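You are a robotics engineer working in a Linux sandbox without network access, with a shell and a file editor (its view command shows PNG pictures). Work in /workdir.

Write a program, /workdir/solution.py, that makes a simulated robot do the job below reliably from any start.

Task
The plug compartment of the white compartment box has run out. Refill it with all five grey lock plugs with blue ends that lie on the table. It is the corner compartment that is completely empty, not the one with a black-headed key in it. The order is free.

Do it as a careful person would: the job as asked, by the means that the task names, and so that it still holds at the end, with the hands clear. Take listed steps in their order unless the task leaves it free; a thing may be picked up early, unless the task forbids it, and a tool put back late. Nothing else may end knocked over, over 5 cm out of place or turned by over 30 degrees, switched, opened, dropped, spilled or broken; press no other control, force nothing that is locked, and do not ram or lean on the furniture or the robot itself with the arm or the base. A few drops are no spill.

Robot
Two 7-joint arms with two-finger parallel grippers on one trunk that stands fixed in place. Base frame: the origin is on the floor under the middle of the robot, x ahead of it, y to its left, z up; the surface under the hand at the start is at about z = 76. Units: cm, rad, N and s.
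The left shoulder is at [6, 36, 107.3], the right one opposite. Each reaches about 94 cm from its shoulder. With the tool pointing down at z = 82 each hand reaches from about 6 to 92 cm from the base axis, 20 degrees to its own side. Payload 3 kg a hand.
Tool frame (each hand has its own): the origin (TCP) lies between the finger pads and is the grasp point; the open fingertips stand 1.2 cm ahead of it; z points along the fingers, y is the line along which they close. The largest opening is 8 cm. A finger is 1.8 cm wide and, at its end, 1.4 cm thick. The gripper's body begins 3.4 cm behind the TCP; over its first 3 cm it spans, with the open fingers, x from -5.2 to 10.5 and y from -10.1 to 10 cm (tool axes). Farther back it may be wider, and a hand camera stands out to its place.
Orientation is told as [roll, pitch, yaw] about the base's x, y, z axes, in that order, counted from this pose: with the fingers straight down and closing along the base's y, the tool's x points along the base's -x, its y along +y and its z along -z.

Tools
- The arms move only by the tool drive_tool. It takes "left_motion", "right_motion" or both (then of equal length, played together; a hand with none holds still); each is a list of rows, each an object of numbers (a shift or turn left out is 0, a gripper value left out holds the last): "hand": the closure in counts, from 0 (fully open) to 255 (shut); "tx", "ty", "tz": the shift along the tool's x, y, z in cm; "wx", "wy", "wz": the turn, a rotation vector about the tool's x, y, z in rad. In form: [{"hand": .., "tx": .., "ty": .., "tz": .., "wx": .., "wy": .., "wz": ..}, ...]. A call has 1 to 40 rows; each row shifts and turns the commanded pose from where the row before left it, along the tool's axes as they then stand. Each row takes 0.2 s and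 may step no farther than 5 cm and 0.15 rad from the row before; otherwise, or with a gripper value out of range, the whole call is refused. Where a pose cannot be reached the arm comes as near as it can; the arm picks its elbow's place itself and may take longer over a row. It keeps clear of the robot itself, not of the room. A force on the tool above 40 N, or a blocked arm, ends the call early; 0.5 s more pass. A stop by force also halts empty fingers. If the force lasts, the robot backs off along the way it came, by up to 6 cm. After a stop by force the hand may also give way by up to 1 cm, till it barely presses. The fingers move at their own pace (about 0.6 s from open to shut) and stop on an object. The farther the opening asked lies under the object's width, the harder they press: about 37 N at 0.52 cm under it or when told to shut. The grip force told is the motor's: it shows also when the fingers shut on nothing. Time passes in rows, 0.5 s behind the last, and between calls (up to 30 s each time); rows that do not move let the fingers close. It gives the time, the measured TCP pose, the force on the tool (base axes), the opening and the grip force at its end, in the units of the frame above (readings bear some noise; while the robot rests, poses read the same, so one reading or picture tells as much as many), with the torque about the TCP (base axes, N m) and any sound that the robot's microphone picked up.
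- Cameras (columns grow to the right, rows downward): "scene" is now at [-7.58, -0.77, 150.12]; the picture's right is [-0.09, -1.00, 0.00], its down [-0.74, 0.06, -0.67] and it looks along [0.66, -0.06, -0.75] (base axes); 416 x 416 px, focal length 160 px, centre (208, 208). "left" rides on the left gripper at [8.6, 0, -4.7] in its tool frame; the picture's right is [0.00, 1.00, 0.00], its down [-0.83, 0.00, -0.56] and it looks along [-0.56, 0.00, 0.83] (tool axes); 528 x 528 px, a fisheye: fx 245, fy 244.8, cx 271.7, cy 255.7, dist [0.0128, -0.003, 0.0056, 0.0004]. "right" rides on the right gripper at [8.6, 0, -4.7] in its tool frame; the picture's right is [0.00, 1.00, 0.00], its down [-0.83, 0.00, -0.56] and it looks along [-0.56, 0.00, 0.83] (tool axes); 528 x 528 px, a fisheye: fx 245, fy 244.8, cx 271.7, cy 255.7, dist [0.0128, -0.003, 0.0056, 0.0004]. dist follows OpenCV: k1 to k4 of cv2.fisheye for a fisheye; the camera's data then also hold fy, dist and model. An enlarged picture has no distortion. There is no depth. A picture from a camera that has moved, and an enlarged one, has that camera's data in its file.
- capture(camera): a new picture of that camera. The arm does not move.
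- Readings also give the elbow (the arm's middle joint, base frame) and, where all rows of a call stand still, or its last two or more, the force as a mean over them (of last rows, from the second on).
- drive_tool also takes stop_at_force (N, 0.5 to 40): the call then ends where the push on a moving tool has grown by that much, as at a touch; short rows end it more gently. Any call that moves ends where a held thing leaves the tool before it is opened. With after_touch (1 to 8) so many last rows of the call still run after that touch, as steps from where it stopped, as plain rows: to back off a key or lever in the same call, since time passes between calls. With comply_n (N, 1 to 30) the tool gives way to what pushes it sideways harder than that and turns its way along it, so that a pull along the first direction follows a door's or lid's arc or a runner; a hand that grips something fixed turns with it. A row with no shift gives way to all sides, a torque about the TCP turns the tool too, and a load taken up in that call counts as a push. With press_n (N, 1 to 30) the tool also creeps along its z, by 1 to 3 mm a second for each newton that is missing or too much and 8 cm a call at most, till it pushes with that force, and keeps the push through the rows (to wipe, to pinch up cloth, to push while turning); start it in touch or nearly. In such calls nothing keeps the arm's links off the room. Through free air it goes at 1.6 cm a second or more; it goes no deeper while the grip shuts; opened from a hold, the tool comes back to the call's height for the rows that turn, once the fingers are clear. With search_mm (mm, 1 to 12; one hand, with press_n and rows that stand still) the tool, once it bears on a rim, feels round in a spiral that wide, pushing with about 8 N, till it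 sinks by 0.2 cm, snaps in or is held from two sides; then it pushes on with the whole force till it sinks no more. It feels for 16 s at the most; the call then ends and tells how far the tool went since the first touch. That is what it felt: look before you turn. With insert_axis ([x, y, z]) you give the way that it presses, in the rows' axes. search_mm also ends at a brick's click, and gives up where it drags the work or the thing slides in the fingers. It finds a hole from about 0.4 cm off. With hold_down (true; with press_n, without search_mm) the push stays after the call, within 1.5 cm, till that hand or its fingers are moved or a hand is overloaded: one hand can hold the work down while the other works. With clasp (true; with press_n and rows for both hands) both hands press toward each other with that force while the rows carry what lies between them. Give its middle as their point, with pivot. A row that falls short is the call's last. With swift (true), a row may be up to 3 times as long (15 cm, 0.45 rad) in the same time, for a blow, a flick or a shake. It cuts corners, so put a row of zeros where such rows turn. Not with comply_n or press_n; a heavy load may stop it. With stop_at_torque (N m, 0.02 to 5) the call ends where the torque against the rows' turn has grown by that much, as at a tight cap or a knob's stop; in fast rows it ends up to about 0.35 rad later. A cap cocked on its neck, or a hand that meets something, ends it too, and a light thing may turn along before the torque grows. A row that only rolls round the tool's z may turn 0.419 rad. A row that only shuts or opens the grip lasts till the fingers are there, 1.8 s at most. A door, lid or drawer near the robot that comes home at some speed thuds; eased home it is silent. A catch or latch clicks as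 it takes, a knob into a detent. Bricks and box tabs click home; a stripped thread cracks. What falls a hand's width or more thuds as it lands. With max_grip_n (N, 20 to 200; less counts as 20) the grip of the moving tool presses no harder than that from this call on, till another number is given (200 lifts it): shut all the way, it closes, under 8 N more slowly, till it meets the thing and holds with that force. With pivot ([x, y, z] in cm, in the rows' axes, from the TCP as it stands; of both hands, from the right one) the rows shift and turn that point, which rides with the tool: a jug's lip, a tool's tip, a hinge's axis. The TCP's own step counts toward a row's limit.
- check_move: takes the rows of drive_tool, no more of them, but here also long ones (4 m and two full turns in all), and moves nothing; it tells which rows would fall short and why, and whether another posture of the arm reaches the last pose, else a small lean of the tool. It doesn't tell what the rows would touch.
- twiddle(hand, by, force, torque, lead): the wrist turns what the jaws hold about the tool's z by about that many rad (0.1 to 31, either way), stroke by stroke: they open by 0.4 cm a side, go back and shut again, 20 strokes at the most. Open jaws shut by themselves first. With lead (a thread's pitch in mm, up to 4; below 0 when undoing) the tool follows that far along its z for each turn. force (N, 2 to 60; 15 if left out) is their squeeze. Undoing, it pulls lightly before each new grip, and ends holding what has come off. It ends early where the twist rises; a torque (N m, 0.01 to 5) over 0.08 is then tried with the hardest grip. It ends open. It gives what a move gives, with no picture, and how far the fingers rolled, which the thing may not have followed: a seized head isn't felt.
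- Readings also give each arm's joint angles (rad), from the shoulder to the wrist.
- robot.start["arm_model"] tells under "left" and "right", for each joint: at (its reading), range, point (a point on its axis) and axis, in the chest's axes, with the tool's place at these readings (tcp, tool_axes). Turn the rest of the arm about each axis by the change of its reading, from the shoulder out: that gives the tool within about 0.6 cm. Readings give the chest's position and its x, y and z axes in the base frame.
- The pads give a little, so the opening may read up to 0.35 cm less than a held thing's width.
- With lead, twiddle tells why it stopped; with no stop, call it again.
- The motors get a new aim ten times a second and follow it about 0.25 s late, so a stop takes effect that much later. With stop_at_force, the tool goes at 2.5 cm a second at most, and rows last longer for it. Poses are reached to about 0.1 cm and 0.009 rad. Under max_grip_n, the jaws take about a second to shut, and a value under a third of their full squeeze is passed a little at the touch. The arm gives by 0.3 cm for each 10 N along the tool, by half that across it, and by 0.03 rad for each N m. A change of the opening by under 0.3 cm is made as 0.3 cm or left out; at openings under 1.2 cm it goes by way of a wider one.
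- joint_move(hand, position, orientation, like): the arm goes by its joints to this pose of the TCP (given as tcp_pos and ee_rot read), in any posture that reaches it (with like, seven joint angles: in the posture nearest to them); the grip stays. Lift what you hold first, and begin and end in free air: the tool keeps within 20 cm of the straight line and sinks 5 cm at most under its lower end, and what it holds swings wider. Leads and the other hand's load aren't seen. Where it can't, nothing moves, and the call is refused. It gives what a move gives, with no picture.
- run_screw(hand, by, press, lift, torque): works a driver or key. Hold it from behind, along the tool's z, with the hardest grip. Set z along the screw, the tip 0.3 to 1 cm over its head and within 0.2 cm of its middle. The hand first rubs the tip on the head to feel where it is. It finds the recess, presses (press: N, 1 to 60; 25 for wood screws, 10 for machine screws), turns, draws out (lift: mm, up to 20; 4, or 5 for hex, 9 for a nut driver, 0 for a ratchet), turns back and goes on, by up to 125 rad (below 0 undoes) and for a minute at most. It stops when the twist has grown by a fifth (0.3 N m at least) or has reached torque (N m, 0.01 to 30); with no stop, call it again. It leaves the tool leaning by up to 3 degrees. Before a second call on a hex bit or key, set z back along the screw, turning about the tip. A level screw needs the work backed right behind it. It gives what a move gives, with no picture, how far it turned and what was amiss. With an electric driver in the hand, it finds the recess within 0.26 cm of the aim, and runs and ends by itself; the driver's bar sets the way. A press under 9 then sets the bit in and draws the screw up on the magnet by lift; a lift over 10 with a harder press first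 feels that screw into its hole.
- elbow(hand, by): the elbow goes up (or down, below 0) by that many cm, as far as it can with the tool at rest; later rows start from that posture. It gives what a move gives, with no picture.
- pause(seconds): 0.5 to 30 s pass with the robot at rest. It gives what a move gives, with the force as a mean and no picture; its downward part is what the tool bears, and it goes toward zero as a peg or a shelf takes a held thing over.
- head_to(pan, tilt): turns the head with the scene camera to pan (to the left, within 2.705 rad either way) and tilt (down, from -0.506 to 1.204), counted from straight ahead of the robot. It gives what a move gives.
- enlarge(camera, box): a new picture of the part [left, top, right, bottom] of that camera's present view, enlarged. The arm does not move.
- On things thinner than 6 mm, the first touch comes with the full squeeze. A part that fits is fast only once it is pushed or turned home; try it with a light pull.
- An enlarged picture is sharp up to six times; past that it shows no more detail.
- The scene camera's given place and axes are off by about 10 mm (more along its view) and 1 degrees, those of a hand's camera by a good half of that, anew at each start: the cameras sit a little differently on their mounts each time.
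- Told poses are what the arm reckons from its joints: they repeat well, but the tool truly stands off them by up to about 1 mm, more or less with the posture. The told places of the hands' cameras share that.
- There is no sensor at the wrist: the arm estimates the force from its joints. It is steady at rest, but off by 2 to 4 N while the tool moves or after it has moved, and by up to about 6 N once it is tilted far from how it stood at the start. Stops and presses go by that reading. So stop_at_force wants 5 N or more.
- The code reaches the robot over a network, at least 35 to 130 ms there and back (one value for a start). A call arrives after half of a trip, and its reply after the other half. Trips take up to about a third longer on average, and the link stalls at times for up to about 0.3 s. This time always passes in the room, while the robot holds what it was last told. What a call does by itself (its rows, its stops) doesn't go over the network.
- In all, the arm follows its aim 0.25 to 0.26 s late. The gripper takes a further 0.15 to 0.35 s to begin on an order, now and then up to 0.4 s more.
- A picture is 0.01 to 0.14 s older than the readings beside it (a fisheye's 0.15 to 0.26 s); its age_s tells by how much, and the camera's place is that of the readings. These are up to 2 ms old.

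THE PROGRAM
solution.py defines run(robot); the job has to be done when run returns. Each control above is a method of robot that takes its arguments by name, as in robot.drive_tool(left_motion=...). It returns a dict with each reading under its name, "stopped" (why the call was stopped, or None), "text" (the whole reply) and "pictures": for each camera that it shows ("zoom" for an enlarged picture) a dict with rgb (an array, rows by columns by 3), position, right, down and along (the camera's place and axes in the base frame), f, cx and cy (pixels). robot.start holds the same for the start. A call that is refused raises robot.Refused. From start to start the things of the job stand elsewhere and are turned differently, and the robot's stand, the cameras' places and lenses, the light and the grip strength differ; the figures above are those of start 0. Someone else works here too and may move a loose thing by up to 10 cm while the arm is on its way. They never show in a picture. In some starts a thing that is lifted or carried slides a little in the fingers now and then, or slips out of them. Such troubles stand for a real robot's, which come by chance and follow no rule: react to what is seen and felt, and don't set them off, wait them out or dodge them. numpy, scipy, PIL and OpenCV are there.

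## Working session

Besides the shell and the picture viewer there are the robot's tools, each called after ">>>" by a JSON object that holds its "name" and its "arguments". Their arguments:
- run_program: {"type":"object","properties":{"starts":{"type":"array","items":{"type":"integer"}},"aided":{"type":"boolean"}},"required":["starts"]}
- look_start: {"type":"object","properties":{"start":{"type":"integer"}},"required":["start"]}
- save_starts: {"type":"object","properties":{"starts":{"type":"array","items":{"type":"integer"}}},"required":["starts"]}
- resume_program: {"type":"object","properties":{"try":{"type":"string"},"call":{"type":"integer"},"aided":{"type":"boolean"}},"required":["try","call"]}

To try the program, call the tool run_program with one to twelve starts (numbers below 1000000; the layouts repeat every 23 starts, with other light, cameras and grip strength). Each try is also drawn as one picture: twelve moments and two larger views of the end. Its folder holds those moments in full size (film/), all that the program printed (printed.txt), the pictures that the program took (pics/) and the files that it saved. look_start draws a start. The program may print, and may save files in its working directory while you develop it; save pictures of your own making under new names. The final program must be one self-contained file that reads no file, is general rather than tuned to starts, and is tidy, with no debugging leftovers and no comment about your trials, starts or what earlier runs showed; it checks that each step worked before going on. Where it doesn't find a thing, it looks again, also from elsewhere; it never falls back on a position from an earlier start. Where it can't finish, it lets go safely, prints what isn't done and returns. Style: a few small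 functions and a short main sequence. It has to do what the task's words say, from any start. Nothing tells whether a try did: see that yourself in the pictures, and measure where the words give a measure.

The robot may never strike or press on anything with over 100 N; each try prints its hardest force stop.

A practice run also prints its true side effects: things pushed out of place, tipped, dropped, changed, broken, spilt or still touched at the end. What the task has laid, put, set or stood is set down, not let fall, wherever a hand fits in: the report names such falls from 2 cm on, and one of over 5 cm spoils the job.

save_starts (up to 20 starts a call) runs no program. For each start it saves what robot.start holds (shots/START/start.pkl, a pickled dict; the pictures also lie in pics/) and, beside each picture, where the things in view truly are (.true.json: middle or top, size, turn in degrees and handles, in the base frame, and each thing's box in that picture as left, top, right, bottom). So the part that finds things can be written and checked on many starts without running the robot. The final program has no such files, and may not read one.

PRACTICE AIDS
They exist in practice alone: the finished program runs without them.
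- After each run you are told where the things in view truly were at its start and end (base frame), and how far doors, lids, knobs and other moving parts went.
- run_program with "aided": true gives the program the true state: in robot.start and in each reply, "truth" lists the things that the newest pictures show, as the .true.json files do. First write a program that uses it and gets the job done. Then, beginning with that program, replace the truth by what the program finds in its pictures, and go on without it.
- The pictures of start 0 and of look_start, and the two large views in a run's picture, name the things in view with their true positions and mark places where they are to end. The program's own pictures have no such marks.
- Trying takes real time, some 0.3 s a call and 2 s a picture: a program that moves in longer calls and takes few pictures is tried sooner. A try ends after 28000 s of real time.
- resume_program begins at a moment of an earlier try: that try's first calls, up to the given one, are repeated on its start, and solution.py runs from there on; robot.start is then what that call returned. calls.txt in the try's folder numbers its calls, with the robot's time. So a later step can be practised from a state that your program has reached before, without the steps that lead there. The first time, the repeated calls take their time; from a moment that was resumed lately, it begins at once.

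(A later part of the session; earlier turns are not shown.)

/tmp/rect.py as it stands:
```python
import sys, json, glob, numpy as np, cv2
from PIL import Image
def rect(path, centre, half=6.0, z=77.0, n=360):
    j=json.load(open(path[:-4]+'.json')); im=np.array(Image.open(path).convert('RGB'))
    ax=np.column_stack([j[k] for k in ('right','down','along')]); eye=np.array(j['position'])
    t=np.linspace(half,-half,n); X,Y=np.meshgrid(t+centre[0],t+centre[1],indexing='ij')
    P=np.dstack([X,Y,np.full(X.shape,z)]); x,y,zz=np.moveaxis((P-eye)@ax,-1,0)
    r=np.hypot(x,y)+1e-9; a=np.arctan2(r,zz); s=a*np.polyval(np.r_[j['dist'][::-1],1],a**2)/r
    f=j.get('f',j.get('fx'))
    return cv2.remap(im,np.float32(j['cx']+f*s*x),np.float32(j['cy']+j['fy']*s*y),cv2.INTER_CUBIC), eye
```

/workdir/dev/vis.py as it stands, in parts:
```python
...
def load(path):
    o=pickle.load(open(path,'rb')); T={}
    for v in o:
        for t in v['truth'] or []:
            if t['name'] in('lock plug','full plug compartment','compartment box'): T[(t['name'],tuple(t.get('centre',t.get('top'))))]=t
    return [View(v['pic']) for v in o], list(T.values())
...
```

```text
truly, parts that move: second key turns from -150 (shut) to 150 (open) degrees: -37.2 at the start, -37.2 to -37.2 on the way, -37.2 at the end; key ring turns from -150 (shut) to 150 (open) degrees: 30.6 at the start, 30.6 to 30.6 on the way, 30.6 at the end; second key turns from -150 (shut) to 150 (open) degrees: 52.3 at the start, 52.3 to 52.3 on the way, 52.3 at the end; key ring turns from -150 (shut) to 150 (open) degrees: 30.3 at the start, 30.3 to 30.3 on the way, 30.3 at the end; second key turns from -150 (shut) to 150 (open) degrees: 37.5 at the start, 37.5 to 37.5 on the way, 37.5 at the end; second key turns from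 -150 (shut) to 150 (open) degrees: 5.3 at the start, 5.3 to 5.3 on the way, 5.3 at the end; second key turns from -150 (shut) to 150 (open) degrees: -49.4 at the start, -49.4 to -49.4 on the way, -49.4 at the end; second key turns from -150 (shut) to 150 (open) degrees: -3.5 at the start, -3.5 to -3.5 on the way, -3.5 at the end
Done: all 5 plugs are in the compartment.

start 958194: the program ran to its end; ended at 562 s after 262 calls; force stops 0; side effects: none; picture: runs/022_start958194/film.png
truly, at the start (base frame, cm): lock plug middle [92.6, 31.7, 76.7], turned -77.0 degrees; lock plug middle [73.6, 27.4, 76.7], turned -46.0 degrees; lock plug middle [54.9, 26.9, 76.7], turned -133.0 degrees; lock plug middle [52.7, 1.5, 76.7], turned 161.0 degrees; lock plug middle [60.5, 20.6, 76.7], turned 173.0 degrees; second key middle [56.8, 40.4, 76.4], turned to 5.3 degrees (shut -150.0, open 150.0); key middle [68.2, 17.5, 76.3], turned -102.0 degrees; second key middle [61.7, 39.2, 77.3], turned to 52.3 degrees (shut -150.0, open 150.0); key ring middle [58.0, 42.5, 76.4], turned to 30.3 degrees (shut -150.0, open 150.0); second key middle [60.9, 42.8, 77.2], turned to -37.2 degrees (shut -150.0, open 150.0); compartment box middle [82.1, 5.7, 78.4], turned 91.0 degrees; key ring middle [62.7, 41.5, 77.6], turned to 30.6 degrees (shut -150.0, open 150.0); second key middle [60.5, 41.4, 76.3], turned to -49.4 degrees (shut -150.0, open 150.0); key pair middle [65.4, 39.3, 78.2], turned -49.0 degrees; key pair middle [60.8, 44.6, 76.5], turned 28.0 degrees; key pair middle [62.7, 36.1, 76.3], turned -62.0 degrees
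truly, at the end (base frame, cm): lock plug middle [86.9, 14.4, 78.3], turned -135.0 degrees; full plug compartment top [86.5, 14.8, 76.3], turned 91.0 degrees; lock plug middle [89.0, 14.7, 77.0], turned 3.0 degrees; lock plug middle [87.8, 17.3, 77.0], turned -52.0 degrees; lock plug middle [85.0, 14.8, 77.0], turned 180.0 degrees; lock plug middle [83.9, 13.6, 77.0], turned 175.0 degrees; compartment box middle [82.1, 5.7, 78.4], turned 91.0 degrees; key middle [68.2, 17.5, 76.3], turned -102.0 degrees; high-window wafer middle [85.9, -2.5, 76.4], turned 17.0 degrees; raised-window wafer middle [84.6, -3.4, 76.4], turned 53.0 degrees; key pair middle [80.5, 33.3, 76.4], turned -4.0 degrees; key middle [89.8, -3.0, 76.6], turned 90.0 degrees; key ring middle [77.2, 34.4, 76.4], turned to -39.6 degrees (shut -150.0, open 150.0); second key middle [75.2, 35.4, 76.3], turned to 32.5 degrees (shut -150.0, open 150.0); second key middle [81.4, 37.9, 76.9], turned to 51.1 degrees (shut -150.0, open 150.0); second key middle [74.0, 35.4, 76.9], turned to 24.1 degrees (shut -150.0, open 150.0)
truly, parts that move: second key turns from -150 (shut) to 150 (open) degrees: 5.3 at the start, 5.3 to 5.3 on the way, 5.3 at the end; second key turns from -150 (shut) to 150 (open) degrees: 52.3 at the start, 52.3 to 52.3 on the way, 52.3 at the end; key ring turns from -150 (shut) to 150 (open) degrees: 30.3 at the start, 30.3 to 30.3 on the way, 30.3 at the end; second key turns from -150 (shut) to 150 (open) degrees: -37.2 at the start, -37.2 to -37.2 on the way, -37.2 at the end; key ring turns from -150 (shut) to 150 (open) degrees: 30.6 at the start, 30.6 to 30.6 on the way, 30.6 at the end; second key turns from -150 (shut) to 150 (open) degrees: -49.4 at the start, -49.4 to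 -49.4 on the way, -49.4 at the end; second key turns from -150 (shut) to 150 (open) degrees: -3.5 at the start, -3.5 to -3.5 on the way, -3.5 at the end; key ring turns from -150 (shut) to 150 (open) degrees: -37.9 at the start, -37.9 to -37.9 on the way, -37.9 at the end
The step 'transfer' failed: the hand did not arrive: out of reach.
Done: all 5 plugs are in the compartment.

start 532855: the program ran to its end; ended at 481 s after 213 calls; force stops 0; side effects: none; picture: runs/022_start532855/film.png
truly, at the start (base frame, cm): lock plug middle [92.6, 31.7, 76.7], turned -77.0 degrees; full plug compartment top [86.5, 14.8, 76.3], turned 91.0 degrees; lock plug middle [73.6, 27.4, 76.7], turned -46.0 degrees; lock plug middle [54.9, 26.9, 76.7], turned -133.0 degrees; lock plug middle [52.7, 1.5, 76.7], turned 161.0 degrees; lock plug middle [60.5, 20.6, 76.7], turned 173.0 degrees; second key middle [56.8, 40.4, 76.4], turned to 5.3 degrees (shut -150.0, open 150.0); second key middle [38.9, 54.3, 76.4], turned to 20.0 degrees (shut -150.0, open 150.0); second key middle [60.9, 42.8, 77.2], turned to -37.2 degrees (shut -150.0, open 150.0); second key middle [61.6, 39.3, 77.3], turned to 52.3 degrees (shut -150.0, open 150.0); key pair middle [60.7, 44.6, 76.5], turned 28.0 degrees; key ring middle [38.2, 56.5, 76.3], turned to 6.0 degrees (shut -150.0, open 150.0); second key middle [60.4, 41.4, 76.3], turned to -49.4 degrees (shut -150.0, open 150.0); key pair middle [62.7, 36.1, 76.3], turned -62.0 degrees; key pair middle [65.4, 39.3, 78.2], turned -49.0 degrees; key pair middle [38.0, 60.1, 76.3], turned 92.0 degrees
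truly, at the end (base frame, cm): lock plug middle [86.6, 14.6, 77.0], turned -128.0 degrees; full plug compartment top [86.5, 14.8, 76.3], turned 91.0 degrees; lock plug middle [85.8, 16.3, 77.5], turned -79.0 degrees; lock plug middle [89.2, 14.5, 77.0], turned 175.0 degrees; lock plug middle [83.8, 14.5, 78.2], turned -180.0 degrees; high-window wafer middle [92.1, 18.2, 76.3], turned 89.0 degrees; compartment box middle [82.1, 5.7, 78.4], turned 91.0 degrees; high-window wafer middle [91.9, 19.1, 76.2], turned -75.0 degrees; high-window wafer middle [92.7, 17.4, 76.1], turned 1.0 degrees; high-window wafer middle [93.2, 18.1, 76.4], turned -32.0 degrees; high-window wafer middle [93.3, 19.3, 76.5], turned -92.0 degrees; high-window wafer middle [94.0, 16.6, 76.3], turned -119.0 degrees; high-window wafer middle [93.9, 17.4, 76.3], turned -135.0 degrees; high-window wafer middle [92.8, 19.7, 76.2], turned -52.0 degrees; high-window wafer middle [94.8, 16.3, 76.2], turned -135.0 degrees; high-window wafer middle [94.1, 19.4, 76.3], turned -144.0 degrees
truly, parts that move: second key turns from -150 (shut) to 150 (open) degrees: 5.3 at the start, 5.3 to 5.3 on the way, 5.3 at the end; second key turns from -150 (shut) to 150 (open) degrees: 20 at the start, 20 to 20 on the way, 20 at the end; second key turns from -150 (shut) to 150 (open) degrees: -37.2 at the start, -37.2 to -37.2 on the way, -37.2 at the end; second key turns from -150 (shut) to 150 (open) degrees: 52.3 at the start, 52.3 to 52.3 on the way, 52.3 at the end; key ring turns from -150 (shut) to 150 (open) degrees: 6 at the start, -40.8 to 30.6 on the way, -39.6 at the end; second key turns from -150 (shut) to 150 (open) degrees: -49.4 at the start, -49.4 to -49.4 on the way, -49.4 at the end; second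 key turns from -150 (shut) to 150 (open) degrees: -3.5 at the start, -3.5 to -3.5 on the way, -3.5 at the end; second key turns from -150 (shut) to 150 (open) degrees: -2.8 at the start, -2.8 to -2.8 on the way, -2.8 at the end
Done: all 5 plugs are in the compartment.

start 640245: the program ran to its end; ended at 480 s after 212 calls; force stops 0; side effects: none; picture: runs/022_start640245/film.png
truly, at the start (base frame, cm): lock plug middle [90.8, 16.3, 76.7], turned 104.0 degrees; full plug compartment top [81.5, -0.2, 76.3], turned 91.0 degrees; lock plug middle [78.2, 12.5, 76.7], turned 91.0 degrees; lock plug middle [83.2, 17.0, 76.7], turned 95.0 degrees; lock plug middle [51.2, -9.6, 76.7], turned 173.0 degrees; lock plug middle [57.4, 4.7, 76.7], turned -53.0 degrees; key pair middle [62.4, 26.4, 79.4], turned 172.0 degrees; key pair middle [60.4, 24.3, 78.2], turned -49.0 degrees; key ring middle [57.7, 26.5, 77.6], turned to 30.6 degrees (shut -150.0, open 150.0); second key middle [64.6, 28.7, 78.7], turned to 37.5 degrees (shut -150.0, open 150.0); second key middle [55.9, 27.8, 77.2], turned to -37.2 degrees (shut -150.0, open 150.0); second key middle [56.7, 24.3, 77.3], turned to 52.3 degrees (shut -150.0, open 150.0); second key middle [67.5, 27.6, 79.4], turned to 47.5 degrees (shut -150.0, open 150.0); key ring middle [65.9, 25.8, 78.8], turned to -6.8 degrees (shut -150.0, open 150.0); key middle [58.9, 24.5, 77.5], turned -149.0 degrees; key pair middle [66.5, 27.0, 78.9], turned -111.0 degrees
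truly, at the end (base frame, cm): lock plug middle [82.2, 0.4, 77.0], turned 55.0 degrees; full plug compartment top [81.5, -0.2, 76.3], turned 91.0 degrees; lock plug middle [83.8, -1.5, 77.0], turned -27.0 degrees; lock plug middle [78.7, 3.4, 77.0], turned 179.0 degrees; lock plug middle [80.7, 1.0, 77.6], turned -71.0 degrees; lock plug middle [80.8, -2.0, 77.0], turned -56.0 degrees; high-window wafer middle [87.1, 3.2, 76.3], turned 89.0 degrees; compartment box middle [77.1, -9.3, 78.4], turned 91.0 degrees; high-window wafer middle [86.9, 4.1, 76.2], turned -75.0 degrees; high-window wafer middle [87.8, 2.4, 76.1], turned 1.0 degrees; high-window wafer middle [88.2, 3.1, 76.4], turned -32.0 degrees; high-window wafer middle [88.3, 4.3, 76.5], turned -92.0 degrees; high-window wafer middle [89.0, 1.6, 76.3], turned -119.0 degrees; high-window wafer middle [88.9, 2.4, 76.3], turned -135.0 degrees; high-window wafer middle [88.2, 5.8, 76.3], turned -99.0 degrees; high-window wafer middle [88.3, 5.4, 76.2], turned -64.0 degrees
truly, parts that move: key ring turns from -150 (shut) to 150 (open) degrees: 30.6 at the start, 30.6 to 30.6 on the way, 30.6 at the end; second key turns from -150 (shut) to 150 (open) degrees: 37.5 at the start, 37.5 to 37.5 on the way, 37.5 at the end; second key turns from -150 (shut) to 150 (open) degrees: -37.2 at the start, -37.2 to -37.2 on the way, -37.2 at the end; second key turns from -150 (shut) to 150 (open) degrees: 52.3 at the start, 52.3 to 52.3 on the way, 52.3 at the end; second key turns from -150 (shut) to 150 (open) degrees: 47.5 at the start, 47.5 to 47.5 on the way, 47.5 at the end; key ring turns from -150 (shut) to 150 (open) degrees: -6.8 at the start, -6.8 to -6.8 on the way, -6.8 at the end; key ring turns from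 -150 (shut) to 150 (open) degrees: -37.9 at the start, -40.8 to 30.6 on the way, -39.6 at the end; second key turns from -150 (shut) to 150 (open) degrees: 5.3 at the start, 5.3 to 5.3 on the way, 5.3 at the end
Done: all 5 plugs are in the compartment.

start 572129: the program ran to its end; ended at 488 s after 216 calls; force stops 0; side effects: none; picture: runs/022_start572129/film.png
truly, at the start (base frame, cm): lock plug middle [76.4, 18.6, 76.7], turned 99.0 degrees; full plug compartment top [81.5, 4.8, 76.3], turned 91.0 degrees; lock plug middle [57.3, 3.6, 76.7], turned -20.0 degrees; lock plug middle [52.4, -1.8, 76.7], turned -79.0 degrees; lock plug middle [47.3, -2.3, 76.7], turned 156.0 degrees; lock plug middle [60.1, -5.0, 76.7], turned 161.0 degrees; second key middle [56.7, 29.3, 77.3], turned to 52.3 degrees (shut -150.0, open 150.0); second key middle [51.8, 30.4, 76.4], turned to 5.3 degrees (shut -150.0, open 150.0); key ring middle [57.7, 31.5, 77.6], turned to 30.6 degrees (shut -150.0, open 150.0); second key middle [55.9, 32.8, 77.2], turned to -37.2 degrees (shut -150.0, open 150.0); key pair middle [60.4, 29.3, 78.2], turned -49.0 degrees; key ring middle [55.9, 29.3, 76.3], turned to 6.9 degrees (shut -150.0, open 150.0); second key middle [55.4, 31.4, 76.3], turned to -49.4 degrees (shut -150.0, open 150.0); key pair middle [55.7, 34.6, 76.5], turned 28.0 degrees; key pair middle [57.7, 26.1, 76.3], turned -62.0 degrees; key pair middle [62.4, 31.4, 79.4], turned 172.0 degrees
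truly, at the end (base frame, cm): lock plug middle [81.1, 6.9, 77.0], turned 94.0 degrees; full plug compartment top [81.5, 4.8, 76.3], turned 91.0 degrees; lock plug middle [79.1, 4.9, 77.0], turned 2.0 degrees; lock plug middle [83.7, 4.4, 77.0], turned 151.0 degrees; lock plug middle [79.2, 3.7, 77.4], turned -151.0 degrees; lock plug middle [81.3, 2.2, 77.0], turned -79.0 degrees; high-window wafer middle [87.1, 8.2, 76.3], turned 89.0 degrees; high-window wafer middle [88.2, 8.1, 76.4], turned -32.0 degrees; high-window wafer middle [86.9, 9.1, 76.2], turned -75.0 degrees; high-window wafer middle [87.7, 7.4, 76.1], turned 1.0 degrees; high-window wafer middle [89.0, 6.6, 76.3], turned -119.0 degrees; high-window wafer middle [88.3, 9.3, 76.5], turned -92.0 degrees; compartment box middle [77.1, -4.3, 78.4], turned 91.0 degrees; high-window wafer middle [88.9, 7.4, 76.3], turned -135.0 degrees; high-window wafer middle [89.8, 6.3, 76.2], turned -135.0 degrees; high-window wafer middle [89.1, 9.4, 76.3], turned -144.0 degrees
truly, parts that move: second key turns from -150 (shut) to 150 (open) degrees: 52.3 at the start, 52.3 to 52.3 on the way, 52.3 at the end; second key turns from -150 (shut) to 150 (open) degrees: 5.3 at the start, 5.3 to 5.3 on the way, 5.3 at the end; key ring turns from -150 (shut) to 150 (open) degrees: 30.6 at the start, 30.6 to 30.6 on the way, 30.6 at the end; second key turns from -150 (shut) to 150 (open) degrees: -37.2 at the start, -37.2 to -37.2 on the way, -37.2 at the end; key ring turns from -150 (shut) to 150 (open) degrees: 6.9 at the start, 6.9 to 6.9 on the way, 6.9 at the end; second key turns from -150 (shut) to 150 (open) degrees: -49.4 at the start, -49.4 to -49.4 on the way, -49.4 at the end; second key turns from -150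 (shut) to 150 (open) degrees: -3.5 at the start, -3.5 to -3.5 on the way, -3.5 at the end; second key turns from -150 (shut) to 150 (open) degrees: 3.8 at the start, 3.8 to 3.8 on the way, 3.8 at the end
Done: all 5 plugs are in the compartment.

start 206553: the program ran to its end; ended at 495 s after 216 calls; force stops 0; side effects: none; picture: runs/022_start206553/film.png
truly, at the start (base frame, cm): lock plug middle [69.2, 14.6, 76.7], turned -123.0 degrees; full plug compartment top [81.5, 4.8, 76.3], turned 91.0 degrees; lock plug middle [60.8, -1.8, 76.7], turned 141.0 degrees; lock plug middle [85.3, 22.9, 76.7], turned -102.0 degrees; lock plug middle [56.8, 6.7, 76.7], turned 39.0 degrees; lock plug middle [49.4, -11.6, 76.7], turned -36.0 degrees; second key middle [51.8, 30.4, 76.4], turned to 5.3 degrees (shut -150.0, open 150.0); second key middle [55.9, 32.8, 77.2], turned to -37.2 degrees (shut -150.0, open 150.0); key ring middle [53.0, 32.5, 76.4], turned to 30.3 degrees (shut -150.0, open 150.0); key ring middle [57.7, 31.5, 77.6], turned to 30.6 degrees (shut -150.0, open 150.0); second key middle [56.7, 29.3, 77.3], turned to 52.3 degrees (shut -150.0, open 150.0); key pair middle [60.4, 29.3, 78.2], turned -49.0 degrees; key pair middle [55.7, 34.6, 76.5], turned 28.0 degrees; second key middle [55.4, 31.4, 76.3], turned to -49.4 degrees (shut -150.0, open 150.0); key ring middle [55.9, 29.3, 76.3], turned to 6.9 degrees (shut -150.0, open 150.0); key pair middle [62.4, 31.4, 79.4], turned 172.0 degrees
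truly, at the end (base frame, cm): lock plug middle [79.2, 4.8, 77.0], turned -179.0 degrees; full plug compartment top [81.5, 4.8, 76.3], turned 91.0 degrees; lock plug middle [84.3, 5.1, 77.0], turned 155.0 degrees; lock plug middle [81.1, 7.0, 77.0], turned -87.0 degrees; lock plug middle [79.0, 4.7, 78.2], turned 1.0 degrees; lock plug middle [81.9, 2.8, 77.0], turned 90.0 degrees; compartment box middle [77.1, -4.3, 78.4], turned 91.0 degrees; raised-window wafer middle [79.6, -13.4, 76.4], turned 53.0 degrees; key middle [63.2, 7.5, 76.3], turned -102.0 degrees; key middle [84.8, -13.0, 76.6], turned 90.0 degrees; key pair middle [75.5, 23.4, 76.4], turned -4.0 degrees; key ring middle [72.2, 24.4, 76.4], turned to -39.6 degrees (shut -150.0, open 150.0); second key middle [76.4, 28.0, 76.9], turned to 51.1 degrees (shut -150.0, open 150.0); key middle [75.4, 27.6, 76.3], turned -173.0 degrees; second key middle [70.2, 25.5, 76.3], turned to 32.5 degrees (shut -150.0, open 150.0); second key middle [69.0, 25.5, 76.9], turned to 24.1 degrees (shut -150.0, open 150.0)
truly, parts that move: second key turns from -150 (shut) to 150 (open) degrees: 5.3 at the start, 5.3 to 5.3 on the way, 5.3 at the end; second key turns from -150 (shut) to 150 (open) degrees: -37.2 at the start, -37.2 to -37.2 on the way, -37.2 at the end; key ring turns from -150 (shut) to 150 (open) degrees: 30.3 at the start, 30.3 to 30.3 on the way, 30.3 at the end; key ring turns from -150 (shut) to 150 (open) degrees: 30.6 at the start, 30.6 to 30.6 on the way, 30.6 at the end; second key turns from -150 (shut) to 150 (open) degrees: 52.3 at the start, 52.3 to 52.3 on the way, 52.3 at the end; second key turns from -150 (shut) to 150 (open) degrees: -49.4 at the start, -49.4 to -49.4 on the way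, -49.4 at the end; key ring turns from -150 (shut) to 150 (open) degrees: 6.9 at the start, 6.9 to 6.9 on the way, 6.9 at the end; second key turns from -150 (shut) to 150 (open) degrees: -3.5 at the start, -3.5 to -3.5 on the way, -3.5 at the end
Done: all 5 plugs are in the compartment.
```

```bash
cd /workdir && cat > /tmp/c.py <<'E'
import sys; sys.path.insert(0,'/tmp')
from rect import *
rows=[]
for run,c in [('022_start357056',(81.5,4.8)),('022_start532855',(86.5,14.8)),('022_start958194',(86.5,14.8))]:
    pics=sorted(glob.glob(f'runs/{run}/pics/*_left.png'))
    E=np.array([json.load(open(p[:-4]+'.json'))['position'] for p in pics])
    near=[i for i in range(len(pics)) if E[i,2]<101 and np.linalg.norm(E[i,:2]-c)<13][-3:]
    rows.append(np.hstack([rect(pics[i],c,6.5,77.0,400)[0] for i in near]))
Image.fromarray(np.uint8(255*(np.vstack(rows)/255.)**0.75)).save('/tmp/ends.png')
E
python3 /tmp/c.py; cmp solution.py dev/final_v1.py && cmp solution.py runs/022_start206553/solution.py && echo same; grep -nE "open\(|pickle|truth|dbg" solution.py
```

```text
same
```

View /tmp/ends.png

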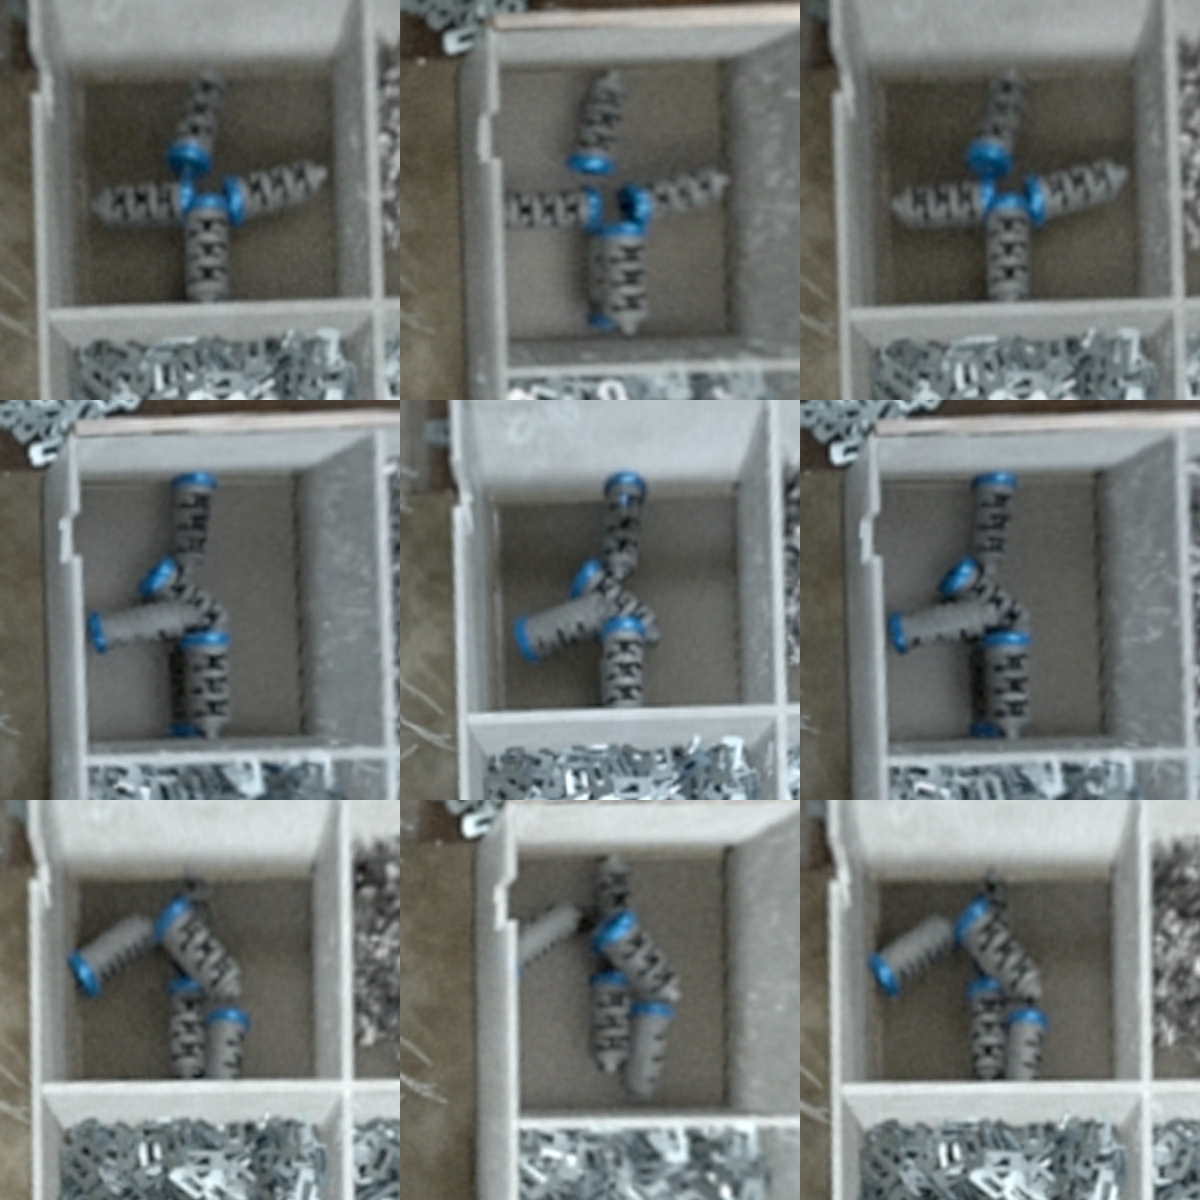

